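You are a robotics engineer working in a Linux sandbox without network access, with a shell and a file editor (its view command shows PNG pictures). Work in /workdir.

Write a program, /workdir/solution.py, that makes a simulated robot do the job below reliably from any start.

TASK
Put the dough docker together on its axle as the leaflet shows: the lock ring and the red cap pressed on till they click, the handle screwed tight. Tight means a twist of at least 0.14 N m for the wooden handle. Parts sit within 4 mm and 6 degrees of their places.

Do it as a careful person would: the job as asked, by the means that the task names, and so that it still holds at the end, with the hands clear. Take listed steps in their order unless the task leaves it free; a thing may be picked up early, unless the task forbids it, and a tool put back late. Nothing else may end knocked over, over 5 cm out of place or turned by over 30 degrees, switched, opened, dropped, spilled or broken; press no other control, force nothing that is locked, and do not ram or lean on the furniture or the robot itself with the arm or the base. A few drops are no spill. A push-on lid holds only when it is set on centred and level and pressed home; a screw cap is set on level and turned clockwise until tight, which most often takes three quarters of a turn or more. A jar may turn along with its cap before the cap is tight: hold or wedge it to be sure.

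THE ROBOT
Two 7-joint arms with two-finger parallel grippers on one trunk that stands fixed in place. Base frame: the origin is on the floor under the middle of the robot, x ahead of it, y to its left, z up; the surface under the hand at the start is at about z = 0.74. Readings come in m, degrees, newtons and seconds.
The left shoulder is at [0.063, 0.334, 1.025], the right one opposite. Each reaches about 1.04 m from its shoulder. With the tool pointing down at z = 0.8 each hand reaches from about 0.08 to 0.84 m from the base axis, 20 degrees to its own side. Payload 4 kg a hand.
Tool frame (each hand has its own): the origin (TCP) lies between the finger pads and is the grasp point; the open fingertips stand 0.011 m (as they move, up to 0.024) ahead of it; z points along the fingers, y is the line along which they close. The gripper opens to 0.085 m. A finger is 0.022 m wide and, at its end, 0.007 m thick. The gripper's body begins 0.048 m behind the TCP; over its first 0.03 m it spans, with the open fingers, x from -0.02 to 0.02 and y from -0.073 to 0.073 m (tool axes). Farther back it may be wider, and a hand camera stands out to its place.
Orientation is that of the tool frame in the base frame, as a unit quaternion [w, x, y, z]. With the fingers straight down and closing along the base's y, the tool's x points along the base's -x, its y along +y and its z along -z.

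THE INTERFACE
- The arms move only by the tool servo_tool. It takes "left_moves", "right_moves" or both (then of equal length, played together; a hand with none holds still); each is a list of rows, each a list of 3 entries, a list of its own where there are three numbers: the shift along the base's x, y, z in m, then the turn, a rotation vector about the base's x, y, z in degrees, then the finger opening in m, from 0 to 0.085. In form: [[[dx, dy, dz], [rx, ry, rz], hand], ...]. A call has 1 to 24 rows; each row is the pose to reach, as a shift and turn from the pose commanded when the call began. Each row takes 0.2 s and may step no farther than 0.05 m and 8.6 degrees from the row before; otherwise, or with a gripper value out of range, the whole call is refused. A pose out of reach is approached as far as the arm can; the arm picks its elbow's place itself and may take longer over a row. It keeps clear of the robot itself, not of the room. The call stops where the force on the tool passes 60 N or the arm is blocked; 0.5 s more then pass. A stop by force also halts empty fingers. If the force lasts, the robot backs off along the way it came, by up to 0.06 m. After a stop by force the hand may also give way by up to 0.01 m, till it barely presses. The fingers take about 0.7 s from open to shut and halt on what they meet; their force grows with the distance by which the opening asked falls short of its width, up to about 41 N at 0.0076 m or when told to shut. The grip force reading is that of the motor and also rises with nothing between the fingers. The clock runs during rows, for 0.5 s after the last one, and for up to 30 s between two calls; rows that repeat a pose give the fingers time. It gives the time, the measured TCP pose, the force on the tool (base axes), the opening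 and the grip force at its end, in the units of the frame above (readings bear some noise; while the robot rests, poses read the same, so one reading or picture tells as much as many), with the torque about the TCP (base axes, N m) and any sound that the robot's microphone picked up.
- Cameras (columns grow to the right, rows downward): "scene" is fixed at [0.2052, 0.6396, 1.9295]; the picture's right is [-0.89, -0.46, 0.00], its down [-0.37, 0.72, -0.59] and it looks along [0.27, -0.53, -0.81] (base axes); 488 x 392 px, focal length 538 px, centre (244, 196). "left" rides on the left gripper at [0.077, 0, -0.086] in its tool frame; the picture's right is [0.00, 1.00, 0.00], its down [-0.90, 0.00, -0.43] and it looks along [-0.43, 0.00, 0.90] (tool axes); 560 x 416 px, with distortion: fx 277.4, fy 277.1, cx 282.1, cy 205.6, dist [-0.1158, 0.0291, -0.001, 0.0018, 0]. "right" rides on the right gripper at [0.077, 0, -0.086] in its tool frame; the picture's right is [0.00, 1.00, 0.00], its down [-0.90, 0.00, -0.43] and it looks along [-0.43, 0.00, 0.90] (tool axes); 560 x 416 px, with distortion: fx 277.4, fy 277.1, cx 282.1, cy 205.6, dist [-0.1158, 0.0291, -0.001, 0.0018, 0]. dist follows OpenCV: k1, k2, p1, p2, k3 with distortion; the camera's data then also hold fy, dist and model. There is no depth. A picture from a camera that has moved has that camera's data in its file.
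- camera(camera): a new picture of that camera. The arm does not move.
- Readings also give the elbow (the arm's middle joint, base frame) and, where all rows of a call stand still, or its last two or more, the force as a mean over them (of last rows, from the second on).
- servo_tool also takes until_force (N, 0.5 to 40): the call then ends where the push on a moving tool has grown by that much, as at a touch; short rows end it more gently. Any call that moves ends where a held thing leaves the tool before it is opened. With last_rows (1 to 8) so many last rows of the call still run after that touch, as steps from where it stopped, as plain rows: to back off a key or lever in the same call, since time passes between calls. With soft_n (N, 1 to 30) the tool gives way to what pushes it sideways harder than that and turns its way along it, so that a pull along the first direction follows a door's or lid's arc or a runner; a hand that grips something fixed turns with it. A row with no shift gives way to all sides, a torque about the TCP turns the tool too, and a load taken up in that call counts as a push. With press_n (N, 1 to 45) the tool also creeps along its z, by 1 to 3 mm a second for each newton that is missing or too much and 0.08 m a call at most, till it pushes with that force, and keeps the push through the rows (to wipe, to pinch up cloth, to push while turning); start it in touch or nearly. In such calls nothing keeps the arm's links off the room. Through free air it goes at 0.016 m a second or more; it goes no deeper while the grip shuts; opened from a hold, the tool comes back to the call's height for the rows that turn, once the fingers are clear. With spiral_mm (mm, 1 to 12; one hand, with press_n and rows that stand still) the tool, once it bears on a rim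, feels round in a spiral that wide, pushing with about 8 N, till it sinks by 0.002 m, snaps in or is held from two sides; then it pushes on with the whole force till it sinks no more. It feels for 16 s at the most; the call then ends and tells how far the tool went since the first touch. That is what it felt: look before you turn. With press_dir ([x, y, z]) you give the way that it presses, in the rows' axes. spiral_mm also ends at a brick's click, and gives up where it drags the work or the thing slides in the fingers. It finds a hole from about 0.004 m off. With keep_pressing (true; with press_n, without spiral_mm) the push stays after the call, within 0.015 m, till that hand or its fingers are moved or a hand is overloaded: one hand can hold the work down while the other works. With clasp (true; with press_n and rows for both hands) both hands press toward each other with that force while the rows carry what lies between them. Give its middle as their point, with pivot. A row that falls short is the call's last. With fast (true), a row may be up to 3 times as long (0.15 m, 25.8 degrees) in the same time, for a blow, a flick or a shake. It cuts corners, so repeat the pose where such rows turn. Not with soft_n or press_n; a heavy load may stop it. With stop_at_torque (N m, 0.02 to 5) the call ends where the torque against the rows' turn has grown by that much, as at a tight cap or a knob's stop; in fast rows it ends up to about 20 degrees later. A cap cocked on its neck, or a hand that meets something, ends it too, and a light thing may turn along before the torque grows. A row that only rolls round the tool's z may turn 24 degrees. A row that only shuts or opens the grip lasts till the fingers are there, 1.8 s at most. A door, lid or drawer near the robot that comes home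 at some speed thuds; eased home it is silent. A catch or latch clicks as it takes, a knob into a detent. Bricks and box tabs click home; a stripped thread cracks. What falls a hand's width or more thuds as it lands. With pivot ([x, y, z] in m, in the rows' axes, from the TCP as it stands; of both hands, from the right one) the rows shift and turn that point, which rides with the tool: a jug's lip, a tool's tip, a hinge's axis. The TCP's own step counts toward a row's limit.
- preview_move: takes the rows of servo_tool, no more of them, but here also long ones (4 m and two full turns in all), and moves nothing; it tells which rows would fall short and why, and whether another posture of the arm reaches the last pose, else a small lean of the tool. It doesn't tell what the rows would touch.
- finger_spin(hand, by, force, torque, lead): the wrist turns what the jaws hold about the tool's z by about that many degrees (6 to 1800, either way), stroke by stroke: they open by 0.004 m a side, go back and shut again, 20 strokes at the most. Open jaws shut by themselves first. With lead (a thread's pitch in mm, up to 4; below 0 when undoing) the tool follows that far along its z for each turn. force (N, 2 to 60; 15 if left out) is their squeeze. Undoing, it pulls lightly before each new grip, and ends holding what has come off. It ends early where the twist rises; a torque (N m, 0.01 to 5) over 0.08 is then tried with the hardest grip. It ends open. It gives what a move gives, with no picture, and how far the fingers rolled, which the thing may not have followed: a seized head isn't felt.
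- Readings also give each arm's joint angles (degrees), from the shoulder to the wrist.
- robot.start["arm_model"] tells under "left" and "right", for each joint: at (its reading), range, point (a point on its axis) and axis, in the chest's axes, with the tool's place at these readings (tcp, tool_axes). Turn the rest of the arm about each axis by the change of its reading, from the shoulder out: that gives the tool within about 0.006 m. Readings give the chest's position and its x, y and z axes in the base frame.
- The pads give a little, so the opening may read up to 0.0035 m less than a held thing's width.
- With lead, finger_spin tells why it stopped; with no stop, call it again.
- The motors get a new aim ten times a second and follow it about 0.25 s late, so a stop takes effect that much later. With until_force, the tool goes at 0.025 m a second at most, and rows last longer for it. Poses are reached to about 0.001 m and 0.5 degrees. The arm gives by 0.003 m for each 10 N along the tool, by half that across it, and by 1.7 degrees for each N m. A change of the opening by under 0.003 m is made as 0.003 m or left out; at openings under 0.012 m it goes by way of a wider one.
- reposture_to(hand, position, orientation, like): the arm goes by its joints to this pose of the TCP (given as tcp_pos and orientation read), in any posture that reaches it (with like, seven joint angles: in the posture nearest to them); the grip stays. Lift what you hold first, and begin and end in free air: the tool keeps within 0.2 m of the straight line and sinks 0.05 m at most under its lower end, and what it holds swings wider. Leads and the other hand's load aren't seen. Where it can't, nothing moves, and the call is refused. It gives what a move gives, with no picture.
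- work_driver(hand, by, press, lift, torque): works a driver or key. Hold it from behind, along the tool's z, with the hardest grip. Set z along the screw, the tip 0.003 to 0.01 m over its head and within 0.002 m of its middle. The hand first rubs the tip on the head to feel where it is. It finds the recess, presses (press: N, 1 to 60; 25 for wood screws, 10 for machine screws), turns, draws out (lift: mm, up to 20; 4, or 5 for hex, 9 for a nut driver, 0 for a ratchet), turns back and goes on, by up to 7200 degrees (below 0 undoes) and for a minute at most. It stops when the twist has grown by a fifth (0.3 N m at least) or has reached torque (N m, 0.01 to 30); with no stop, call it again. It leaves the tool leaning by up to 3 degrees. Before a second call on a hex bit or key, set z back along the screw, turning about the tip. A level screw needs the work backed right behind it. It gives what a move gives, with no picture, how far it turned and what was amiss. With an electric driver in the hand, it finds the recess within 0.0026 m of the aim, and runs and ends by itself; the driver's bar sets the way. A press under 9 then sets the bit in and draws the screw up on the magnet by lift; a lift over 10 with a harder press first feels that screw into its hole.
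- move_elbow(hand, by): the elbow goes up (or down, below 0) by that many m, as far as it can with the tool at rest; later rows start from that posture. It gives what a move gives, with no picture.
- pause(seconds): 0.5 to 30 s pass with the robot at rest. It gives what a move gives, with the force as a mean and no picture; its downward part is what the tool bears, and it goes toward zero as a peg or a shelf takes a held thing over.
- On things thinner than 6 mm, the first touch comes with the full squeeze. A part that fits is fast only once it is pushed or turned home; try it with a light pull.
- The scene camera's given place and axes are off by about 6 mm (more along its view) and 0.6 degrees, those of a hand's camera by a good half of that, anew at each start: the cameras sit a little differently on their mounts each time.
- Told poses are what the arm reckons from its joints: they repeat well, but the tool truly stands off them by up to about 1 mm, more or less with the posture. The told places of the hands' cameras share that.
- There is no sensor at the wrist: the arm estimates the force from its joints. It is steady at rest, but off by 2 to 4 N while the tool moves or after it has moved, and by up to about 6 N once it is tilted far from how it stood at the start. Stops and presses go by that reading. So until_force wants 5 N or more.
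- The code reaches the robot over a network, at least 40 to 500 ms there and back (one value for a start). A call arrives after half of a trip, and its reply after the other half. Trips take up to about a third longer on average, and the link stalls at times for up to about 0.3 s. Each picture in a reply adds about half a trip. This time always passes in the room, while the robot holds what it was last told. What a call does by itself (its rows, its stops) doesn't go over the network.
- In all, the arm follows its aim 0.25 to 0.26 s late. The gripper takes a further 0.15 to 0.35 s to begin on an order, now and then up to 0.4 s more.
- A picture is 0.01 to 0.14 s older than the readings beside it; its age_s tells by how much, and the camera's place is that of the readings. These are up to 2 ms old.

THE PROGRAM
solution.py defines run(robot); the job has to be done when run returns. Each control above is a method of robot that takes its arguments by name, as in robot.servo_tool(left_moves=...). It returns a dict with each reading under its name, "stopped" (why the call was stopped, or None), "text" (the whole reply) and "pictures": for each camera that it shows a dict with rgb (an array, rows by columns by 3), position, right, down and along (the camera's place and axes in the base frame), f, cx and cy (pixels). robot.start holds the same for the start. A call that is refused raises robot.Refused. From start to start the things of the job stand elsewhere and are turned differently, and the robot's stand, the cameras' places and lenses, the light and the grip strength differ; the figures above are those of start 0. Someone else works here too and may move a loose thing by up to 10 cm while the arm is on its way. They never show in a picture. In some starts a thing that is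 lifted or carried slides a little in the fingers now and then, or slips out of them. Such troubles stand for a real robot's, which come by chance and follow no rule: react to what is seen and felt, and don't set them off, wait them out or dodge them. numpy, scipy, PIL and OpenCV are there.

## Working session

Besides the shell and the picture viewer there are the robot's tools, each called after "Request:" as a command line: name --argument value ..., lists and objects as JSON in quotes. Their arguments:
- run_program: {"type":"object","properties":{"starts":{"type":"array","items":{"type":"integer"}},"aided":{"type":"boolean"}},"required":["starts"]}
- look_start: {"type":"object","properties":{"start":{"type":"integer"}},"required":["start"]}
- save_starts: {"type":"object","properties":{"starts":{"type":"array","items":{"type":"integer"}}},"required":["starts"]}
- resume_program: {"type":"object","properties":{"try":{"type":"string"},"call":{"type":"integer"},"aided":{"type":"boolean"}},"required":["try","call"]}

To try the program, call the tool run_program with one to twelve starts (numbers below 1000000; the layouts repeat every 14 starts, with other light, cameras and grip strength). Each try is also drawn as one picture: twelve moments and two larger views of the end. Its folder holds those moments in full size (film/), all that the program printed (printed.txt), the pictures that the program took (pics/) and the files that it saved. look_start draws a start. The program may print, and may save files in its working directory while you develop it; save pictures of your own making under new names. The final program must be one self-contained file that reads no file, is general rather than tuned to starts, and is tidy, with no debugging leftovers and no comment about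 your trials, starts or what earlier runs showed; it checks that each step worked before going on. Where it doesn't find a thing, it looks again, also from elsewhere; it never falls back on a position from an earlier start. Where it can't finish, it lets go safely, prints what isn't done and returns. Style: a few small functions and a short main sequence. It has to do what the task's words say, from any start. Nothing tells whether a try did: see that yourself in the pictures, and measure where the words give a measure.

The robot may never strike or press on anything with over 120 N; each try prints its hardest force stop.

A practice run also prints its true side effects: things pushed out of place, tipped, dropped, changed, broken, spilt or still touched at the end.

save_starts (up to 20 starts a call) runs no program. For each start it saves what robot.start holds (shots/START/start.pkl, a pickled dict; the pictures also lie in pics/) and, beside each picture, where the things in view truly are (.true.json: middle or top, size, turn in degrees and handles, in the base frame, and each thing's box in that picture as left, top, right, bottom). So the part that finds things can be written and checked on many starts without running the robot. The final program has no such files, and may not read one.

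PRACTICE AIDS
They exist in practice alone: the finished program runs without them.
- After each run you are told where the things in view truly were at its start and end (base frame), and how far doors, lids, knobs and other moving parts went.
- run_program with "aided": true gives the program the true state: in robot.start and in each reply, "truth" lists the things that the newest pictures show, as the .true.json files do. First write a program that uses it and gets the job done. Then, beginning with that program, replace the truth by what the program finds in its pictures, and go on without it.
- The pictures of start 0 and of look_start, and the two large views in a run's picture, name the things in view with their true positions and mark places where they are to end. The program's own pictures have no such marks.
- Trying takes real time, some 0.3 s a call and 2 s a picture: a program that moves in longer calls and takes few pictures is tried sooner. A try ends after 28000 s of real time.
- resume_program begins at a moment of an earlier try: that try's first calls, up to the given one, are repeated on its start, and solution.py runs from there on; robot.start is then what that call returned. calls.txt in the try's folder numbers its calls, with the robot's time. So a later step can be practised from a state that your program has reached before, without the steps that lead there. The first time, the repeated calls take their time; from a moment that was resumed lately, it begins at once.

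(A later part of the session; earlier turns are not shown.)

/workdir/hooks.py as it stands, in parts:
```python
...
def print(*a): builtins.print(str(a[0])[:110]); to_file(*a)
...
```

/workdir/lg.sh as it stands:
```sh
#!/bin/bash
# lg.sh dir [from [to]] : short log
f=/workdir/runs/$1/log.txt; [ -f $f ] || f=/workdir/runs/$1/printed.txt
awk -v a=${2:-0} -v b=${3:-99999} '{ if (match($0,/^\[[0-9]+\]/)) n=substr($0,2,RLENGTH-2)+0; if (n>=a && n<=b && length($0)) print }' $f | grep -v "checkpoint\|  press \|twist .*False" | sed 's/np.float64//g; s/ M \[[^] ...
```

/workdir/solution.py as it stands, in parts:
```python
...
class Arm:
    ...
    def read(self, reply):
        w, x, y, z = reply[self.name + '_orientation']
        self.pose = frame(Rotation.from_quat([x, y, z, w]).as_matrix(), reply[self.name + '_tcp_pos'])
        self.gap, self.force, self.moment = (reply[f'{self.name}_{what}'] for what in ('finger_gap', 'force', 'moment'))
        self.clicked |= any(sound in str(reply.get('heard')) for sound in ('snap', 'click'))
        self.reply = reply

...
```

```bash
cd /workdir && python3 - <<'E'
import ast,re,collections
s=open('solution.py').read(); t=ast.parse(s)
names=collections.Counter(re.findall(r'[A-Za-z_][A-Za-z_0-9]*',s))
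for n in ast.walk(t):
    if isinstance(n,(ast.FunctionDef,ast.ClassDef)) and names[n.name]<2: print('unused def',n.name)
    if isinstance(n,ast.Name) and isinstance(n.ctx,ast.Store) and names[n.id]<2: print('unused',n.id,n.lineno)
    if isinstance(n,ast.Attribute) and isinstance(n.ctx,ast.Store) and names[n.attr]<2: print('unused attr',n.attr)
for f in ast.walk(t):
    if isinstance(f,ast.FunctionDef):
        st={n.id for n in ast.walk(f) if isinstance(n,ast.Name) and isinstance(n.ctx,ast.Store)}|{a.arg for a in f.args.args}
        ld={n.id for n in ast.walk(f) if isinstance(n,ast.Name) and isinstance(n.ctx,ast.Load)}
        u=st-ld-{'_','self'}
        if u: print(f.name,u)
print(max(map(len,s.splitlines())))
E
grep -nE "log\(|say\(|keep\(|checkpoint|pickle|open\(|imwrite|truth|#D" solution.py; cp solution.py final_v7.py; md5sum solution.py
```

```text
129
314:    tint = np.log(profile + 12) @ COLOURS[shape.colour]
473:        logs = np.log(sample(view.rgb, pixels) + 12)
634:            inner, outer = np.log(sample(view.rgb, pixels) + 12) @ (-1, 0, 1)
d8cdd00400c1f2ec2fe302367c2cd72f  solution.py
```

Request:
run_program --starts '[70,71,72,73,74,75,76]'

```text
start 70: the program ran to its end; ended at 964 s after 506 calls; force stops 0; side effects: none; picture: runs/032_start70/film.png
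truly, at the start (base frame, m): brass collar middle [0.439, -0.289, 0.744], turned -52.0 degrees; brass collar middle [0.551, -0.163, 0.756], turned -151.0 degrees; square core middle [0.719, -0.228, 0.805], turned -93.0 degrees; spiked wheel middle [0.723, -0.143, 0.757], turned -23.0 degrees; spacer ring middle [0.715, -0.308, 0.757], turned -93.0 degrees; spiked wheel middle [0.816, 0.23, 0.756], turned 10.0 degrees; spacer ring middle [0.581, -0.436, 0.757], turned 67.0 degrees; spiked wheel middle [0.729, 0.253, 0.757], turned 114.0 degrees; spacer ring middle [0.646, -0.157, 0.757], turned 39.0 degrees; spiked wheel middle [0.596, -0.004, 0.757], turned 21.0 degrees; spacer ring middle [0.668, -0.44, 0.757], turned -146.0 degrees; spiked wheel middle [0.608, 0.13, 0.757], turned -134.0 degrees; lock ring middle [0.739, 0.124, 0.756], turned 21.0 degrees; wooden handle middle [0.61, -0.278, 0.764], turned -111.0 degrees; handle cap middle [0.499, -0.182, 0.76], turned -86.0 degrees; docker axle middle [0.656, -0.105, 0.856], turned -93.0 degrees
truly, at the end (base frame, m): brass collar middle [0.656, -0.105, 0.944], turned -34.0 degrees; square core middle [0.656, -0.105, 0.888], turned -93.0 degrees; spiked wheel middle [0.656, -0.105, 0.865], turned 88.0 degrees; spacer ring middle [0.655, -0.105, 0.875], turned -93.0 degrees; spiked wheel middle [0.656, -0.105, 0.924], turned -3.0 degrees; spacer ring middle [0.656, -0.105, 0.914], turned 87.0 degrees; spiked wheel middle [0.656, -0.105, 0.904], turned 87.0 degrees; spacer ring middle [0.655, -0.105, 0.855], turned 177.0 degrees; spiked wheel middle [0.656, -0.105, 0.845], turned -4.0 degrees; spacer ring middle [0.656, -0.105, 0.894], turned -93.0 degrees; spiked wheel middle [0.656, -0.105, 0.884],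 turned 177.0 degrees; lock ring middle [0.656, -0.105, 0.936], turned -3.0 degrees; wooden handle middle [0.656, -0.105, 0.987], turned 109.0 degrees; handle cap middle [0.656, -0.105, 1.027], turned -85.0 degrees
Setback: the fingers missed the spacer.
The docker is put together.

start 71: the program ran to its end; ended at 814 s after 425 calls; force stops 0; side effects: none; picture: runs/032_start71/film.png
truly, at the start (base frame, m): brass collar middle [0.502, -0.376, 0.756], turned -139.0 degrees; brass collar middle [0.503, -0.208, 0.756], turned -109.0 degrees; square core middle [0.723, -0.221, 0.805], turned -137.0 degrees; spiked wheel middle [0.727, -0.004, 0.757], turned -57.0 degrees; spacer ring middle [0.587, -0.08, 0.757], turned -10.0 degrees; spiked wheel middle [0.713, 0.157, 0.757], turned -92.0 degrees; spacer ring middle [0.565, -0.415, 0.757], turned -142.0 degrees; spiked wheel middle [0.76, 0.264, 0.757], turned 127.0 degrees; spacer ring middle [0.661, -0.23, 0.757], turned -109.0 degrees; spiked wheel middle [0.614, 0.089, 0.757], turned 125.0 degrees; spacer ring middle [0.694, -0.339, 0.757], turned -51.0 degrees; spiked wheel middle [0.617, 0.2, 0.757], turned -93.0 degrees; lock ring middle [0.604, 0.304, 0.756], turned 74.0 degrees; wooden handle middle [0.572, -0.232, 0.764], turned 34.0 degrees; handle cap middle [0.516, -0.102, 0.76], turned -161.0 degrees; docker axle middle [0.639, -0.065, 0.856], turned -92.0 degrees
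truly, at the end (base frame, m): brass collar middle [0.639, -0.065, 0.944], turned -110.0 degrees; square core middle [0.639, -0.066, 0.888], turned 175.0 degrees; spiked wheel middle [0.638, -0.066, 0.845], turned -94.0 degrees; spiked wheel middle [0.639, -0.066, 0.884], turned -93.0 degrees; spiked wheel middle [0.639, -0.066, 0.924], turned 85.0 degrees; spiked wheel middle [0.639, -0.065, 0.865], turned 86.0 degrees; spiked wheel middle [0.639, -0.066, 0.904], turned -94.0 degrees; lock ring middle [0.639, -0.066, 0.936], turned 85.0 degrees; wooden handle middle [0.638, -0.065, 0.987], turned -67.0 degrees; handle cap middle [0.638, -0.065, 1.027], turned -161.0 degrees
The docker is put together.

start 72: the program ran to its end; ended at 1211 s after 543 calls; force stops 0; side effects: none; picture: runs/032_start72/film.png
truly, at the start (base frame, m): brass collar middle [0.505, 0.119, 0.756], turned 134.0 degrees; brass collar middle [0.558, 0.09, 0.756], turned -39.0 degrees; square core middle [0.754, 0.062, 0.805], turned 98.0 degrees; spiked wheel middle [0.759, 0.156, 0.757], turned -115.0 degrees; spacer ring middle [0.652, -0.134, 0.757], turned -161.0 degrees; spiked wheel middle [0.652, 0.394, 0.757], turned -157.0 degrees; spacer ring middle [0.848, -0.157, 0.754], turned -57.0 degrees; spiked wheel middle [0.733, 0.402, 0.757], turned -86.0 degrees; spacer ring middle [0.691, 0.139, 0.757], turned 103.0 degrees; spiked wheel middle [0.639, 0.275, 0.757], turned -50.0 degrees; spacer ring middle [0.725, -0.174, 0.757], turned 174.0 degrees; spiked wheel middle [0.643, 0.483, 0.755], turned 128.0 degrees; lock ring middle [0.731, 0.472, 0.756], turned -153.0 degrees; wooden handle middle [0.707, -0.015, 0.764], turned -56.0 degrees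; handle cap middle [0.614, 0.063, 0.76], turned 18.0 degrees; docker axle middle [0.688, 0.079, 0.856], turned -86.0 degrees
truly, at the end (base frame, m): spiked wheel middle [0.687, 0.079, 0.845], turned 178.0 degrees; spiked wheel middle [0.687, 0.079, 0.884], turned 178.0 degrees; spiked wheel middle [0.687, 0.079, 0.904], turned -92.0 degrees; spiked wheel middle [0.687, 0.079, 0.865], turned -92.0 degrees; spiked wheel middle [0.687, 0.079, 0.924], turned 178.0 degrees; lock ring middle [0.687, 0.079, 0.936], turned 178.0 degrees; wooden handle middle [0.688, 0.079, 0.987], turned 156.0 degrees; handle cap middle [0.688, 0.079, 1.027], turned 40.0 degrees
The docker is put together.

start 73: the program ran to its end; ended at 974 s after 439 calls; force stops 0; side effects: none; picture: runs/032_start73/film.png
truly, at the start (base frame, m): brass collar middle [0.571, -0.242, 0.756], turned 88.0 degrees; brass collar middle [0.647, -0.232, 0.756], turned 30.0 degrees; square core middle [0.656, 0.005, 0.805], turned -91.0 degrees; spiked wheel middle [0.726, 0.223, 0.757], turned -80.0 degrees; spacer ring middle [0.745, -0.122, 0.757], turned -58.0 degrees; spiked wheel middle [0.587, 0.291, 0.757], turned -92.0 degrees; spacer ring middle [0.734, -0.256, 0.757], turned 175.0 degrees; spiked wheel middle [0.731, 0.338, 0.757], turned 41.0 degrees; spacer ring middle [0.762, 0.043, 0.757], turned 150.0 degrees; spiked wheel middle [0.653, 0.143, 0.757], turned 75.0 degrees; spacer ring middle [0.818, -0.219, 0.757], turned 56.0 degrees; spiked wheel middle [0.682, 0.48, 0.755], turned -90.0 degrees; lock ring middle [0.592, 0.415, 0.756], turned 79.0 degrees; wooden handle middle [0.66, -0.126, 0.764], turned -173.0 degrees; handle cap middle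 [0.602, 0.073, 0.76], turned 2.0 degrees; docker axle middle [0.686, 0.069, 0.856], turned -82.0 degrees
truly, at the end (base frame, m): spiked wheel middle [0.686, 0.069, 0.865], turned -82.0 degrees; spiked wheel middle [0.686, 0.069, 0.884], turned -82.0 degrees; spiked wheel middle [0.686, 0.069, 0.904], turned 8.0 degrees; spiked wheel middle [0.686, 0.069, 0.845], turned 97.0 degrees; spiked wheel middle [0.686, 0.069, 0.924], turned -82.0 degrees; lock ring middle [0.686, 0.069, 0.936], turned 8.0 degrees; wooden handle middle [0.686, 0.069, 0.987], turned -59.0 degrees; handle cap middle [0.686, 0.069, 1.027], turned 5.0 degrees
The docker is put together.

start 74: the program ran to its end; ended at 915 s after 451 calls; force stops 0; side effects: none; picture: runs/032_start74/film.png
truly, at the start (base frame, m): brass collar middle [0.579, -0.075, 0.756], turned 108.0 degrees; brass collar middle [0.519, -0.06, 0.756], turned -102.0 degrees; square core middle [0.755, -0.003, 0.805], turned -84.0 degrees; spiked wheel middle [0.703, 0.077, 0.757], turned 93.0 degrees; spacer ring middle [0.722, -0.156, 0.757], turned 14.0 degrees; spiked wheel middle [0.625, 0.398, 0.757], turned 11.0 degrees; spacer ring middle [0.725, -0.302, 0.757], turned 21.0 degrees; spiked wheel middle [0.758, 0.41, 0.756], turned 107.0 degrees; spacer ring middle [0.639, -0.064, 0.757], turned 2.0 degrees; spiked wheel middle [0.604, 0.076, 0.757], turned -155.0 degrees; spacer ring middle [0.796, -0.242, 0.757], turned -7.0 degrees; spiked wheel middle [0.721, 0.256, 0.757], turned -42.0 degrees; lock ring middle [0.582, 0.158, 0.756], turned 58.0 degrees; wooden handle middle [0.601, -0.015, 0.764], turned 92.0 degrees; handle cap middle [0.476, -0.01, 0.76], turned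 100.0 degrees; docker axle middle [0.655, 0.005, 0.856], turned -89.0 degrees
truly, at the end (base frame, m): brass collar middle [0.655, 0.005, 0.944], turned -110.0 degrees; spiked wheel middle [0.654, 0.005, 0.845], turned -180.0 degrees; spiked wheel middle [0.654, 0.005, 0.904], turned 0.0 degrees; spiked wheel middle [0.654, 0.005, 0.924], turned -180.0 degrees; spiked wheel middle [0.654, 0.005, 0.865], turned -180.0 degrees; spiked wheel middle [0.654, 0.005, 0.884], turned -90.0 degrees; lock ring middle [0.654, 0.005, 0.936], turned 90.0 degrees; wooden handle middle [0.655, 0.005, 0.987], turned -63.0 degrees; wooden tray middle [0.515, 0.743, 0.755], turned -89.0 degrees
The docker is put together.

start 75: the program ran to its end; ended at 829 s after 440 calls; force stops 0; side effects: none; picture: runs/032_start75/film.png
truly, at the start (base frame, m): brass collar middle [0.567, -0.003, 0.756], turned -89.0 degrees; brass collar middle [0.501, -0.299, 0.756], turned -146.0 degrees; square core middle [0.682, -0.176, 0.805], turned 172.0 degrees; spiked wheel middle [0.615, -0.18, 0.757], turned -171.0 degrees; spacer ring middle [0.754, -0.085, 0.757], turned -164.0 degrees; spiked wheel middle [0.724, 0.121, 0.757], turned -89.0 degrees; spacer ring middle [0.687, -0.394, 0.757], turned 168.0 degrees; spiked wheel middle [0.728, 0.235, 0.757], turned -131.0 degrees; spacer ring middle [0.661, -0.321, 0.757], turned 167.0 degrees; spiked wheel middle [0.695, 0.007, 0.757], turned -107.0 degrees; spacer ring middle [0.605, -0.427, 0.757], turned 2.0 degrees; spiked wheel middle [0.629, 0.12, 0.757], turned -89.0 degrees; lock ring middle [0.796, 0.152, 0.756], turned -152.0 degrees; wooden handle middle [0.599, -0.102, 0.764], turned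 79.0 degrees; handle cap middle [0.582, -0.356, 0.76], turned -7.0 degrees; docker axle middle [0.661, -0.105, 0.856], turned -89.0 degrees
truly, at the end (base frame, m): brass collar middle [0.661, -0.105, 0.944], turned -126.0 degrees; square core middle [0.661, -0.105, 0.888], turned 89.0 degrees; spiked wheel middle [0.661, -0.105, 0.845], turned 179.0 degrees; spiked wheel middle [0.661, -0.105, 0.904], turned -90.0 degrees; spiked wheel middle [0.661, -0.105, 0.924], turned 179.0 degrees; spiked wheel middle [0.661, -0.105, 0.865], turned -91.0 degrees; spacer ring middle [0.661, -0.105, 0.914], turned 0.0 degrees; spiked wheel middle [0.661, -0.105, 0.884], turned -91.0 degrees; lock ring middle [0.661, -0.105, 0.936], turned 179.0 degrees; wooden handle middle [0.661, -0.105, 0.987], turned 108.0 degrees; handle cap middle [0.661, -0.105, 1.027], turned 19.0 degrees; wooden tray middle [0.528, 0.634, 0.755], turned -89.0 degrees
The docker is put together.

start 76: the program ran to its end; ended at 1049 s after 559 calls; force stops 0; side effects: none; picture: runs/032_start76/film.png
truly, at the start (base frame, m): brass collar middle [0.477, -0.243, 0.75], turned 80.0 degrees; brass collar middle [0.531, -0.258, 0.756], turned -161.0 degrees; square core middle [0.772, -0.067, 0.805], turned -177.0 degrees; spiked wheel middle [0.711, 0.056, 0.757], turned -122.0 degrees; spacer ring middle [0.617, -0.097, 0.757], turned -108.0 degrees; spiked wheel middle [0.647, 0.223, 0.757], turned -159.0 degrees; spacer ring middle [0.78, -0.364, 0.757], turned 156.0 degrees; spiked wheel middle [0.835, 0.249, 0.755], turned 63.0 degrees; spacer ring middle [0.722, -0.305, 0.757], turned 21.0 degrees; spiked wheel middle [0.617, 0.06, 0.757], turned -118.0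 degrees; spacer ring middle [0.661, -0.314, 0.757], turned 172.0 degrees; spiked wheel middle [0.647, 0.329, 0.754], turned 153.0 degrees; lock ring middle [0.744, 0.303, 0.756], turned 166.0 degrees; wooden handle middle [0.691, -0.152, 0.764], turned -19.0 degrees; handle cap middle [0.591, -0.169, 0.76], turned -96.0 degrees; docker axle middle [0.673, -0.084, 0.856], turned -93.0 degrees
truly, at the end (base frame, m): brass collar middle [0.673, -0.084, 0.944], turned 46.0 degrees; brass collar middle [0.672, -0.084, 0.831], turned -177.0 degrees; square core middle [0.673, -0.084, 0.888], turned -95.0 degrees; spiked wheel middle [0.673, -0.084, 0.845], turned 175.0 degrees; spacer ring middle [0.673, -0.084, 0.855], turned -95.0 degrees; spiked wheel middle [0.673, -0.084, 0.884], turned 174.0 degrees; spacer ring middle [0.673, -0.084, 0.914], turned 175.0 degrees; spiked wheel middle [0.673, -0.084, 0.904], turned -6.0 degrees; spacer ring middle [0.673, -0.084, 0.875], turned 85.0 degrees; spiked wheel middle [0.673, -0.084, 0.865], turned -95.0 degrees; spiked wheel middle [0.673, -0.084, 0.924], turned -3.0 degrees; lock ring middle [0.673, -0.084, 0.936], turned 86.0 degrees; wooden handle middle [0.673, -0.084, 0.987], turned -70.0 degrees; handle cap middle [0.673, -0.084, 1.027], turned -93.0 degrees; wooden tray middle [0.585, 0.662, 0.755], turned -93.0 degrees
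The docker is put together.
```

View /workdir/runs/032_start74/film.png

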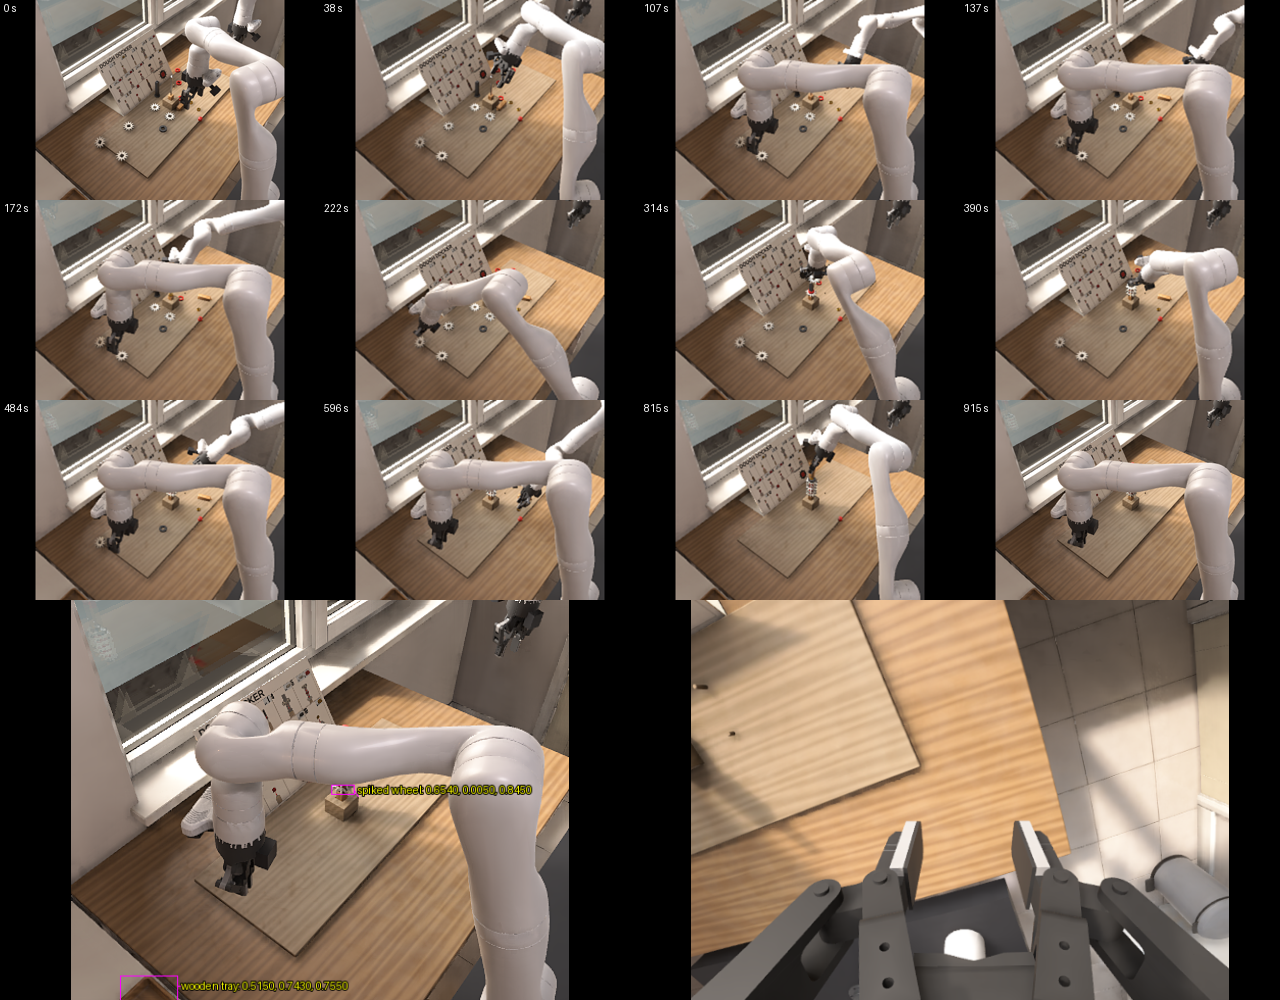

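```bash
cd /workdir && ls runs/032_start74 runs/032_start74/film; ls runs/032_start74/pics | tail -6; tail -30 runs/032_start74/calls.txt | cut -c1-260; cat ev.sh
```

```text
runs/032_start74:
calls.txt
film
film.png
pics
printed.txt
solution.py

runs/032_start74/film:
00_0s.png
01_38s.png
02_107s.png
03_137s.png
04_172s.png
05_222s.png
06_314s.png
07_390s.png
08_484s.png
09_596s.png
10_815s.png
11_915s.png
479_right.json
479_right.png
481_right.json
481_right.png
488_right.json
488_right.png
422 864.2 s servo_tool
423 865.4 s servo_tool
424 871.1 s servo_tool
425 871.3 s preview_move
426 875.6 s servo_tool
427 875.7 s camera
428 876.9 s preview_move
429 878.4 s servo_tool
430 880.5 s servo_tool
431 881.9 s servo_tool
432 882.1 s camera
433 885.9 s servo_tool
434 886.0 s camera
435 887.3 s servo_tool
436 888.4 s servo_tool
437 890.4 s servo_tool
438 891.3 s servo_tool
439 892.5 s servo_tool
440 895.0 s servo_tool
441 895.1 s camera
442 898.8 s servo_tool
443 903.2 s servo_tool
444 905.3 s servo_tool
445 906.1 s servo_tool
446 907.0 s servo_tool
447 907.8 s servo_tool
448 908.9 s servo_tool
449 910.1 s servo_tool
450 911.2 s servo_tool
451 915.0 s servo_tool
#!/bin/bash
# ev.sh run : notable events of each start
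for d in /workdir/runs/$1_start*; do n=$(basename $d); f=$d/log.txt; [ -f $f ] || f=$d/printed.txt; echo == $n; W=150 /workdir/lg.sh $n | grep "Setback\|twist.*True\|gone\|touched\|TEXT\|offer (-\?[12]\|offer (-\?0.5\|slid [2-9]\|slid -\?[0-9][0-9]\|pushed\|travel\|Not done\|thud\|Trace\|Error" | sed 's/ err .*gap/ gap/; s/ q \[[^]]*\]\?//' | cut -c1-${W:-120} | head -${N:-25}; grep -c "'snap'" $f; grep -o "'heard': '[^']*'" $f | sort | uniq -c | grep -v snap; done
```

```bash
cd /workdir && python3 - <<'E'
import glob,cv2,numpy as np
ims=[]
for s in range(70,77):
    f=sorted(glob.glob(f'runs/032_start{s}/pics/*.png'))[-1]; im=cv2.imread(f); print(f)
    c=im[60:330,190:370].copy(); cv2.putText(c,str(s),(4,18),0,0.6,(0,255,255),2); ims.append(c)
cv2.imwrite('last_caps_032.png',np.hstack(ims))
E
```

```text
runs/032_start70/pics/545_right.png
runs/032_start71/pics/460_right.png
runs/032_start72/pics/584_left.png
runs/032_start73/pics/475_left.png
runs/032_start74/pics/488_right.png
runs/032_start75/pics/476_right.png
runs/032_start76/pics/599_right.png
```

View /workdir/last_caps_032.png

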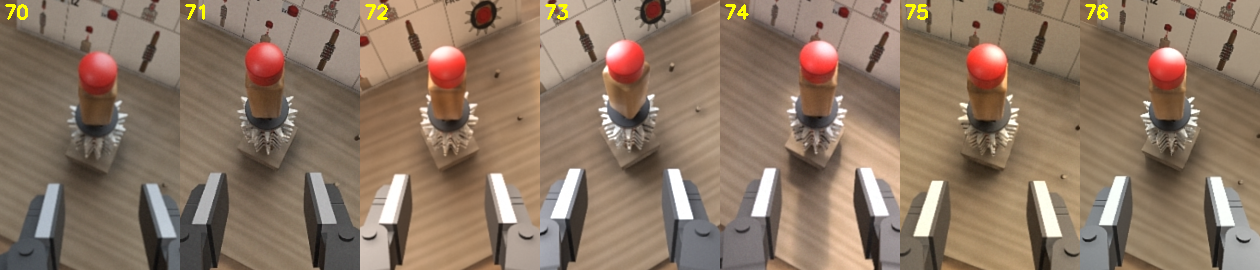

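Request:
run_program --starts '[77,78,79,80,81,82,83]'

```text
start 77: the program ran to its end; ended at 863 s after 434 calls; force stops 0; side effects: none; picture: runs/033_start77/film.png
truly, at the start (base frame, m): brass collar middle [0.566, -0.125, 0.756], turned -177.0 degrees; brass collar middle [0.57, -0.031, 0.756], turned -133.0 degrees; square core middle [0.768, -0.274, 0.805], turned 167.0 degrees; spiked wheel middle [0.748, 0.028, 0.757], turned -58.0 degrees; spacer ring middle [0.657, -0.137, 0.757], turned -8.0 degrees; spiked wheel middle [0.738, 0.156, 0.757], turned -90.0 degrees; spacer ring middle [0.715, -0.413, 0.757], turned 34.0 degrees; spiked wheel middle [0.772, 0.263, 0.757], turned -56.0 degrees; spacer ring middle [0.682, -0.282, 0.757], turned 125.0 degrees; spiked wheel middle [0.65, 0.068, 0.757], turned -150.0 degrees; spacer ring middle [0.819, -0.361, 0.754], turned 108.0 degrees; spiked wheel middle [0.626, 0.174, 0.757], turned 25.0 degrees; lock ring middle [0.625, 0.276, 0.756], turned -132.0 degrees; wooden handle middle [0.652, -0.222, 0.764], turned -19.0 degrees; handle cap middle [0.537, -0.076, 0.76], turned -12.0 degrees; docker axle middle [0.673, -0.069, 0.856], turned -90.0 degrees
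truly, at the end (base frame, m): brass collar middle [0.673, -0.069, 0.944], turned -176.0 degrees; square core middle [0.673, -0.069, 0.888], turned 179.0 degrees; spiked wheel middle [0.673, -0.069, 0.845], turned -92.0 degrees; spiked wheel middle [0.673, -0.07, 0.884], turned -91.0 degrees; spiked wheel middle [0.673, -0.069, 0.924], turned -91.0 degrees; spiked wheel middle [0.673, -0.069, 0.865], turned 179.0 degrees; spacer ring middle [0.673, -0.07, 0.914], turned 89.0 degrees; spiked wheel middle [0.673, -0.069, 0.904], turned -2.0 degrees; lock ring middle [0.673, -0.069, 0.936], turned 179.0 degrees; wooden handle middle [0.672, -0.069, 0.987], turned -159.0 degrees; handle cap middle [0.672, -0.069, 1.027], turned -17.0 degrees; wooden tray middle [0.547, 0.671, 0.755], turned -90.0 degrees
The docker is put together.

start 78: the program ran to its end; ended at 1306 s after 652 calls; force stops 0; side effects: none; picture: runs/033_start78/film.png
truly, at the start (base frame, m): brass collar middle [0.448, 0.068, 0.75], turned 75.0 degrees; brass collar middle [0.533, -0.234, 0.756], turned 91.0 degrees; square core middle [0.574, 0.14, 0.805], turned 107.0 degrees; spiked wheel middle [0.661, -0.065, 0.757], turned -62.0 degrees; spacer ring middle [0.594, -0.093, 0.757], turned -179.0 degrees; spiked wheel middle [0.661, 0.446, 0.753], turned 148.0 degrees; spacer ring middle [0.765, -0.295, 0.757], turned -119.0 degrees; spiked wheel middle [0.785, 0.343, 0.754], turned 109.0 degrees; spacer ring middle [0.71, -0.142, 0.757], turned 3.0 degrees; spiked wheel middle [0.711, 0.065, 0.757], turned 125.0 degrees; spacer ring middle [0.78, -0.231, 0.755], turned -101.0 degrees; spiked wheel middle [0.605, 0.291, 0.757], turned -99.0 degrees; lock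 ring middle [0.732, 0.257, 0.756], turned -58.0 degrees; wooden handle middle [0.642, 0.189, 0.764], turned 171.0 degrees; handle cap middle [0.49, -0.082, 0.76], turned -169.0 degrees; docker axle middle [0.636, 0.035, 0.856], turned -90.0 degrees
truly, at the end (base frame, m): brass collar middle [0.635, 0.035, 0.944], turned 126.0 degrees; spiked wheel middle [0.635, 0.034, 0.845], turned -92.0 degrees; spacer ring middle [0.636, 0.035, 0.855], turned 177.0 degrees; spiked wheel middle [0.635, 0.034, 0.924], turned -2.0 degrees; spacer ring middle [0.635, 0.035, 0.894], turned -93.0 degrees; spiked wheel middle [0.636, 0.035, 0.904], turned 87.0 degrees; spacer ring middle [0.635, 0.035, 0.875], turned -3.0 degrees; spiked wheel middle [0.635, 0.035, 0.865], turned 177.0 degrees; spacer ring middle [0.635, 0.034, 0.914], turned -93.0 degrees; spiked wheel middle [0.636, 0.035, 0.884], turned -93.0 degrees; lock ring middle [0.635, 0.035, 0.936], turned -91.0 degrees; wooden handle middle [0.636, 0.035, 0.987], turned 61.0 degrees; handle cap middle [0.636, 0.035, 1.027], turned -170.0 degrees
Setback: no room for the fingers at the collar.
Setback: no room for the fingers at the collar.
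Setback: stopped in row 16 (left hand): the held thing left the tool; the commanded pose is now the measured one.
Setback: stopped in row 11 (left hand): the held thing left the tool; the commanded pose is now the measured one.
Setback: stopped in row 8 (left hand): the held thing left the tool; the commanded pose is now the measured one.
The docker is put together.

start 79: the program ran to its end; ended at 1100 s after 576 calls; force stops 0; side effects: none; picture: runs/033_start79/film.png
truly, at the start (base frame, m): brass collar middle [0.508, 0.092, 0.756], turned 31.0 degrees; brass collar middle [0.475, -0.188, 0.756], turned 134.0 degrees; square core middle [0.748, -0.206, 0.805], turned -30.0 degrees; spiked wheel middle [0.755, -0.03, 0.757], turned -96.0 degrees; spacer ring middle [0.669, -0.21, 0.757], turned -102.0 degrees; spiked wheel middle [0.592, -0.058, 0.757], turned 26.0 degrees; spacer ring middle [0.742, -0.453, 0.757], turned 133.0 degrees; spiked wheel middle [0.668, 0.242, 0.757], turned -143.0 degrees; spacer ring middle [0.64, -0.266, 0.757], turned -152.0 degrees; spiked wheel middle [0.682, 0.048, 0.757], turned 87.0 degrees; spacer ring middle [0.621, -0.436, 0.757], turned -125.0 degrees; spiked wheel middle [0.679, 0.134, 0.757], turned 85.0 degrees; lock ring middle [0.772, 0.297, 0.755], turned 84.0 degrees; wooden handle middle [0.679, -0.15, 0.764], turned 169.0 degrees; handle cap middle [0.503, -0.253, 0.76], turned -21.0 degrees; docker axle middle [0.655, -0.1, 0.856], turned -94.0 degrees
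truly, at the end (base frame, m): brass collar middle [0.655, -0.099, 0.944], turned 24.0 degrees; square core middle [0.655, -0.099, 0.888], turned -4.0 degrees; spiked wheel middle [0.655, -0.099, 0.865], turned -94.0 degrees; spiked wheel middle [0.655, -0.099, 0.845], turned -4.0 degrees; spacer ring middle [0.655, -0.099, 0.914], turned 176.0 degrees; spiked wheel middle [0.655, -0.099, 0.924], turned 175.0 degrees; spiked wheel middle [0.655, -0.1, 0.884], turned 85.0 degrees; spiked wheel middle [0.655, -0.099, 0.904], turned 85.0 degrees; lock ring middle [0.655, -0.099, 0.936], turned -4.0 degrees; wooden handle middle [0.655, -0.1, 0.987], turned 109.0 degrees; handle cap middle [0.655, -0.1, 1.027], turned -8.0 degrees; wooden tray middle [0.576, 0.646, 0.755], turned -94.0 degrees
Setback: the fingers missed the wheel.
Setback: stopped in row 20 (left hand): the held thing left the tool; the commanded pose is now the measured one.
Setback: found no way to take the lock ring.
The docker is put together.

start 80: the program ran to its end; ended at 1054 s after 466 calls; force stops 0; side effects: none; picture: runs/033_start80/film.png
truly, at the start (base frame, m): brass collar middle [0.48, 0.116, 0.744], turned -15.0 degrees; brass collar middle [0.504, 0.044, 0.756], turned 4.0 degrees; square core middle [0.669, 0.155, 0.805], turned 75.0 degrees; spiked wheel middle [0.754, 0.178, 0.757], turned -163.0 degrees; spacer ring middle [0.641, -0.102, 0.757], turned -77.0 degrees; spiked wheel middle [0.734, 0.319, 0.757], turned -87.0 degrees; spacer ring middle [0.751, -0.156, 0.757], turned 170.0 degrees; spiked wheel middle [0.689, 0.423, 0.757], turned 90.0 degrees; spacer ring middle [0.743, 0.09, 0.757], turned 110.0 degrees; spiked wheel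 middle [0.61, 0.239, 0.757], turned -167.0 degrees; spacer ring middle [0.718, -0.266, 0.757], turned 58.0 degrees; spiked wheel middle [0.801, 0.357, 0.757], turned -88.0 degrees; lock ring middle [0.605, 0.411, 0.756], turned 173.0 degrees; wooden handle middle [0.645, -0.024, 0.764], turned 99.0 degrees; handle cap middle [0.522, -0.096, 0.76], turned -109.0 degrees; docker axle middle [0.682, 0.091, 0.856], turned -87.0 degrees
truly, at the end (base frame, m): brass collar middle [0.682, 0.091, 0.944], turned -35.0 degrees; spiked wheel middle [0.682, 0.091, 0.845], turned -179.0 degrees; spiked wheel middle [0.682, 0.091, 0.884], turned -89.0 degrees; spiked wheel middle [0.682, 0.09, 0.924], turned 90.0 degrees; spiked wheel middle [0.682, 0.091, 0.865], turned -179.0 degrees; spiked wheel middle [0.682, 0.09, 0.904], turned -91.0 degrees; lock ring middle [0.682, 0.091, 0.936], turned -179.0 degrees; wooden handle middle [0.682, 0.091, 0.987], turned -113.0 degrees; handle cap middle [0.682, 0.091, 1.027], turned -97.0 degrees
Setback: the fingers missed the wheel.
The docker is put together.

start 81: the program ran to its end; ended at 1042 s after 532 calls; force stops 0; side effects: none; picture: runs/033_start81/film.png
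truly, at the start (base frame, m): brass collar middle [0.577, -0.005, 0.756], turned 100.0 degrees; brass collar middle [0.617, -0.359, 0.756], turned 53.0 degrees; square core middle [0.629, -0.12, 0.805], turned 153.0 degrees; spiked wheel middle [0.75, 0.044, 0.757], turned -82.0 degrees; spacer ring middle [0.732, -0.183, 0.757], turned 173.0 degrees; spiked wheel middle [0.671, 0.202, 0.757], turned -114.0 degrees; spacer ring middle [0.776, -0.34, 0.757], turned 63.0 degrees; spiked wheel middle [0.787, 0.268, 0.756], turned -32.0 degrees; spacer ring middle [0.645, -0.203, 0.757], turned -122.0 degrees; spiked wheel middle [0.6, 0.077, 0.757], turned -172.0 degrees; spacer ring middle [0.692, -0.354, 0.757], turned -90.0 degrees; spiked wheel middle [0.596, 0.311, 0.757], turned -29.0 degrees; lock ring middle [0.737, 0.374, 0.755], turned 109.0 degrees; wooden handle middle [0.681, 0.027, 0.764], turned -179.0 degrees; handle cap middle [0.588, -0.058, 0.76], turned 54.0 degrees; docker axle middle [0.676, -0.037, 0.856], turned -84.0 degrees
truly, at the end (base frame, m): brass collar middle [0.675, -0.038, 0.944], turned 75.0 degrees; spiked wheel middle [0.675, -0.037, 0.845], turned -87.0 degrees; spacer ring middle [0.675, -0.038, 0.855], turned -176.0 degrees; spiked wheel middle [0.675, -0.038, 0.884], turned -85.0 degrees; spacer ring middle [0.675, -0.038, 0.914], turned 94.0 degrees; spiked wheel middle [0.675, -0.038, 0.924], turned -86.0 degrees; spacer ring middle [0.675, -0.038, 0.875], turned -85.0 degrees; spiked wheel middle [0.675, -0.038, 0.865], turned -176.0 degrees; spacer ring middle [0.675, -0.038, 0.894], turned -86.0 degrees; spiked wheel middle [0.675, -0.038, 0.904], turned -86.0 degrees; lock ring middle [0.675, -0.038, 0.936],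 turned -176.0 degrees; wooden handle middle [0.675, -0.037, 0.987], turned 57.0 degrees; handle cap middle [0.675, -0.037, 1.027], turned 54.0 degrees; wooden tray middle [0.476, 0.686, 0.755], turned -84.0 degrees
Setback: the fingers missed the wheel.
Setback: stopped in row 15 (left hand): the held thing left the tool; the commanded pose is now the measured one.
The docker is put together.

start 82: the program ran to its end; ended at 1001 s after 456 calls; force stops 0; side effects: none; picture: runs/033_start82/film.png
truly, at the start (base frame, m): brass collar middle [0.519, -0.419, 0.756], turned -173.0 degrees; brass collar middle [0.517, -0.185, 0.756], turned -142.0 degrees; square core middle [0.741, -0.246, 0.805], turned 145.0 degrees; spiked wheel middle [0.789, -0.043, 0.757], turned -18.0 degrees; spacer ring middle [0.74, -0.125, 0.757], turned -86.0 degrees; spiked wheel middle [0.775, 0.06, 0.757], turned -99.0 degrees; spacer ring middle [0.6, -0.517, 0.757], turned -81.0 degrees; spiked wheel middle [0.837, 0.134, 0.757], turned -156.0 degrees; spacer ring middle [0.75, -0.362, 0.757], turned 168.0 degrees; spiked wheel middle [0.662, -0.078, 0.757], turned -91.0 degrees; spacer ring middle [0.582, -0.449, 0.757], turned 79.0 degrees; spiked wheel middle [0.677, 0.113, 0.757], turned 177.0 degrees; lock ring middle [0.663, 0.184, 0.756], turned 72.0 degrees; wooden handle middle [0.695, -0.3, 0.764], turned 52.0 degrees; handle cap middle [0.579, -0.146, 0.76], turned -92.0 degrees; docker axle middle [0.677, -0.153, 0.856], turned -99.0 degrees
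truly, at the end (base frame, m): brass collar middle [0.677, -0.153, 0.944], turned -152.0 degrees; square core middle [0.677, -0.153, 0.888], turned 77.0 degrees; spiked wheel middle [0.677, -0.153, 0.865], turned -12.0 degrees; spacer ring middle [0.677, -0.153, 0.855], turned -102.0 degrees; spiked wheel middle [0.676, -0.153, 0.884], turned -103.0 degrees; spacer ring middle [0.676, -0.153, 0.914], turned -13.0 degrees; spiked wheel middle [0.677, -0.152, 0.924], turned 168.0 degrees; spiked wheel middle [0.677, -0.153, 0.845], turned -103.0 degrees; spiked wheel middle [0.677, -0.153, 0.904], turned 168.0 degrees; lock ring middle [0.677, -0.153, 0.936], turned 77.0 degrees; wooden handle middle [0.677, -0.153, 0.987], turned -75.0 degrees; handle cap middle [0.677, -0.153, 1.027], turned -105.0 degrees; wooden tray middle [0.664, 0.597, 0.755], turned -99.0 degrees
The docker is put together.

start 83: the program ran to its end; ended at 610 s after 291 calls; force stops 0; side effects: dk wheel3 is still touched; picture: runs/033_start83/film.png
truly, at the start (base frame, m): brass collar middle [0.485, -0.109, 0.756], turned -76.0 degrees; brass collar middle [0.466, -0.047, 0.756], turned 147.0 degrees; square core middle [0.604, -0.182, 0.805], turned 106.0 degrees; spiked wheel middle [0.711, 0.075, 0.757], turned -93.0 degrees; spacer ring middle [0.711, -0.111, 0.757], turned -68.0 degrees; spiked wheel middle [0.738, 0.183, 0.757], turned 146.0 degrees; spacer ring middle [0.708, -0.33, 0.757], turned -60.0 degrees; spiked wheel middle [0.595, 0.301, 0.754], turned -133.0 degrees; spacer ring middle [0.639, -0.273, 0.757], turned 112.0 degrees; spiked wheel middle [0.624, -0.041, 0.757], turned 118.0 degrees; spacer ring middle [0.631, -0.456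, 0.757], turned 137.0 degrees; spiked wheel middle [0.569, 0.093, 0.757], turned -44.0 degrees; lock ring middle [0.679, 0.289, 0.756], turned -18.0 degrees; wooden handle middle [0.729, -0.277, 0.764], turned 163.0 degrees; handle cap middle [0.553, -0.157, 0.76], turned -101.0 degrees; docker axle middle [0.638, -0.107, 0.856], turned -90.0 degrees
truly, at the end (base frame, m): brass collar middle [0.466, -0.047, 0.756], turned 147.0 degrees; square core middle [0.638, -0.106, 0.888], turned 92.0 degrees; spiked wheel middle [0.638, -0.106, 0.865], turned -88.0 degrees; spiked wheel middle [0.638, -0.106, 0.904], turned 92.0 degrees; spiked wheel middle [0.494, 0.478, 1.069], turned 151.0 degrees; spiked wheel middle [0.637, -0.106, 0.845], turned -179.0 degrees; spacer ring middle [0.637, -0.106, 0.914], turned -178.0 degrees; spiked wheel middle [0.638, -0.106, 0.884], turned -89.0 degrees; lock ring middle [0.679, 0.289, 0.756], turned -18.0 degrees; wooden handle middle [0.729, -0.277, 0.764], turned 163.0 degrees; handle cap middle [0.553, -0.157, 0.76], turned -101.0 degrees; wooden tray middle [0.51, 0.633, 0.755], turned -90.0 degrees
Setback: the fingers missed the wheel.
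Setback: it found no way there; nothing moved.
Setback: it found no way there; nothing moved.
Setback: it found no way there; nothing moved.
Setback: it found no way there; nothing moved.
Setback: it found no way there; nothing moved.
Setback: it found no way there; nothing moved.
Setback: it found no way there; nothing moved.
Setback: it found no way there; nothing moved.
Setback: it found no way there; nothing moved.
Setback: it found no way there; nothing moved.
Not done, because of too many setbacks. Still to be fitted: wheel, lock ring, collar, handle, cap.
```

```bash
cd /workdir && tail -50 runs/033_start83/calls.txt | tr '\n' ';'; echo; cat hooks.py; cat x0.py; cat x9.py; grep -c reposture runs/03[0-3]*/calls.txt
```

```text
229 520.0 s servo_tool;230 520.3 s camera;231 522.6 s servo_tool;232 524.9 s servo_tool;233 527.3 s servo_tool;234 529.5 s servo_tool;235 531.0 s servo_tool;236 535.1 s servo_tool;237 535.4 s camera;238 540.5 s servo_tool;239 540.9 s preview_move;240 544.0 s servo_tool;241 544.4 s camera;242 545.4 s preview_move;243 547.1 s servo_tool;244 549.4 s servo_tool;245 551.0 s servo_tool;246 555.5 s servo_tool;247 555.9 s camera;248 557.5 s servo_tool;249 559.6 s servo_tool;250 562.0 s servo_tool;251 564.6 s servo_tool;252 567.0 s servo_tool;253 570.3 s servo_tool;254 570.6 s camera;255 574.5 s servo_tool;256 574.8 s preview_move;257 579.8 s servo_tool;258 581.7 s servo_tool;259 582.0 s camera;260 582.8 s preview_move;261 588.0 s servo_tool;262 590.6 s servo_tool;263 592.8 s servo_tool;264 594.5 s servo_tool;265 594.9 s preview_move;266 600.6 s servo_tool;267 601.3 s preview_move;268 602.1 s preview_move;269 602.9 s preview_move;270 603.6 s preview_move;271 604.4 s preview_move;272 605.2 s preview_move;273 605.9 s preview_move;274 606.7 s preview_move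;275 607.5 s preview_move;276 608.2 s preview_move;277 609.0 s preview_move;278 609.8 s preview_move;
# ---- dev hooks
import pickle, time
np.set_printoptions(precision=4, suppress=True, linewidth=250)
DEV = dict(n=0, calls=0, last=None, truth={})
import builtins
def to_file(*a):
    with open('log.txt', 'a') as f: builtins.print(*a, file=f)
def print(*a): builtins.print(str(a[0])[:110]); to_file(*a)
def log(*a): to_file(f"[{DEV['calls']}]", *a)
def say(arm, t=''):
    r = arm.reply; n = arm.name
    extra = {k: v for k, v in r.items() if not k.startswith(('left', 'right', 'chest', 'stopped')) and k not in ('t', 'text', 'truth', 'pictures', 'arm_model')}
    log(t, n[0], 't', r['t'], 'z %.4f' % arm.pose[2, 3], 'err', ((arm.pose - arm.aim)[:3, 3] * 1000).round(1), 'att', np.round(attitude(arm.pose)), 'F', r[n + '_force'], 'M', r[n + '_moment'], 'Mz %.2f' % (arm.pose[:3, 2] @ r[n + '_moment']), 'gap', arm.gap, 'q', np.round(r[n + '_joint angles']).astype(int).tolist(), (r['stopped'] or '')[:70], extra or '')
def keep(view, tag, items=(), **more):
    DEV['n'] += 1
    pickle.dump(dict(pic=view.lens, tool=view.tool, gap=view.gap, err=view.arm.mount_error, hand=view.arm.name, items=items, clear=np.packbits(view.clear), truth=(DEV['last'] or {}).get('truth'), **more), open(f"{DEV['calls']:04d}_{tag}.pkl", 'wb'))
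class Counting:
    def __init__(s, robot): s.r = robot
    def __getattr__(s, k):
        f = getattr(s.r, k)
        if k in ('start', 'Refused'): return f
        def call(**kw):
            DEV['calls'] += 1; DEV['last'] = r = f(**kw)
            if 'fall short' in r.get('text', '') : log('preview:', r['text'][:160].replace('\n', ' '))
            if k == 'servo_tool':
                odd = [l for l in r['text'].split('\n') if not l.startswith(('t:', 'left_', 'right_', 'chest', 'stopped', 'heard')) and 'joints allow' not in l and l.strip()]
                if odd: log('TEXT', str(odd)[:260])
            return r
        return call
def truth(*names):
    for t in (DEV['last'] or {}).get('truth', []):
        if t['name'] in names or (not names and t['centre'][2] > 0.82): log('   truth', t['name'], t['centre'], t['yaw'], t['tilt'], t['foot_top_z'])
def checkpoint(place, name, **more):
    st = dict(board=place.board, axle=place.axle, loose=[(t.kind, t.pose, t.quality) for t in place.loose], stack=[(t.kind, t.pose, t.quality) for t in place.stack], arms=[(a.aim, a.opening, a.held and dict(a.held.__dict__, arm=None, shape=None), a.mount_error) for a in place.arms], calls=DEV['calls'], name=name, **more)
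    pickle.dump(st, open(f'cp_{name}.pkl', 'wb')); log('checkpoint', name)
def restore(place, st):
    place.board, place.axle = st['board'], st['axle']; place.bench = bench_relief(place.board); DEV['calls'] = st['calls']
    place.loose, place.stack = [[Thing(*t) for t in st[k]] for k in ('loose', 'stack')]
    for a, v in zip(place.arms, st['arms']):
        a.aim, a.opening, held, a.mount_error = v
        if held: a.held = Grasp.__new__(Grasp); a.held.__dict__.update(held, arm=a, shape=SHAPES[held['kind']])
    return st
TNAMES={'collar':'brass collar','core':'square core','wheel':'spiked wheel','spacer':'spacer ring','lock ring':'lock ring','handle':'wooden handle','cap':'handle cap'}
def off_truth(kind, pose):
    ts = [t for t in (DEV['last'] or {}).get('truth', []) if t['name'] == TNAMES[kind]]
    if not ts: return ''
    t = min(ts, key=lambda t: np.linalg.norm(pose[:3, 3] - t['centre']))
    return f"| est-true {((pose[:3, 3] - t['centre']) * 1000).round(1)} tilt {t['tilt']} z {t['foot_top_z']}"
T0 = time.time()
def summary(): print(f"real {time.time() - T0:.0f} s")

def run(robot):
    place = Workplace(Counting(robot)); restore(place, STATE)
    try:
        n = len(place.stack)
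        if STATE.get('name', '')[:1] == 'f': insist(place, FASTENINGS[place.stack[-1].kind], place.stack[-1].kind)
        for kind, seat in STEPS[n:n+2]:
            checkpoint(place, f's{len(place.stack)}')
            insist(place, mount, kind, seat)
            if kind in FASTENINGS:
                checkpoint(place, f'f{len(place.stack)}')
                insist(place, FASTENINGS[kind], kind)
    except GiveUp as reason:
        print('gave up', reason)
    withdraw(place)
runs/030_start56/calls.txt:8
runs/030_start57/calls.txt:10
runs/030_start58/calls.txt:10
runs/030_start62/calls.txt:12
runs/030_start64/calls.txt:13
runs/030_start66/calls.txt:10
runs/031_start59/calls.txt:6
runs/031_start60/calls.txt:10
runs/031_start61/calls.txt:7
runs/031_start63/calls.txt:7
runs/031_start65/calls.txt:6
runs/031_start67/calls.txt:6
runs/031_start68/calls.txt:6
runs/031_start69/calls.txt:9
runs/032_start70/calls.txt:8
runs/032_start71/calls.txt:8
runs/032_start72/calls.txt:11
runs/032_start73/calls.txt:6
runs/032_start74/calls.txt:7
runs/032_start75/calls.txt:6
runs/032_start76/calls.txt:11
runs/033_start77/calls.txt:7
runs/033_start78/calls.txt:18
runs/033_start79/calls.txt:9
runs/033_start80/calls.txt:8
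runs/033_start81/calls.txt:8
runs/033_start82/calls.txt:5
runs/033_start83/calls.txt:7
```

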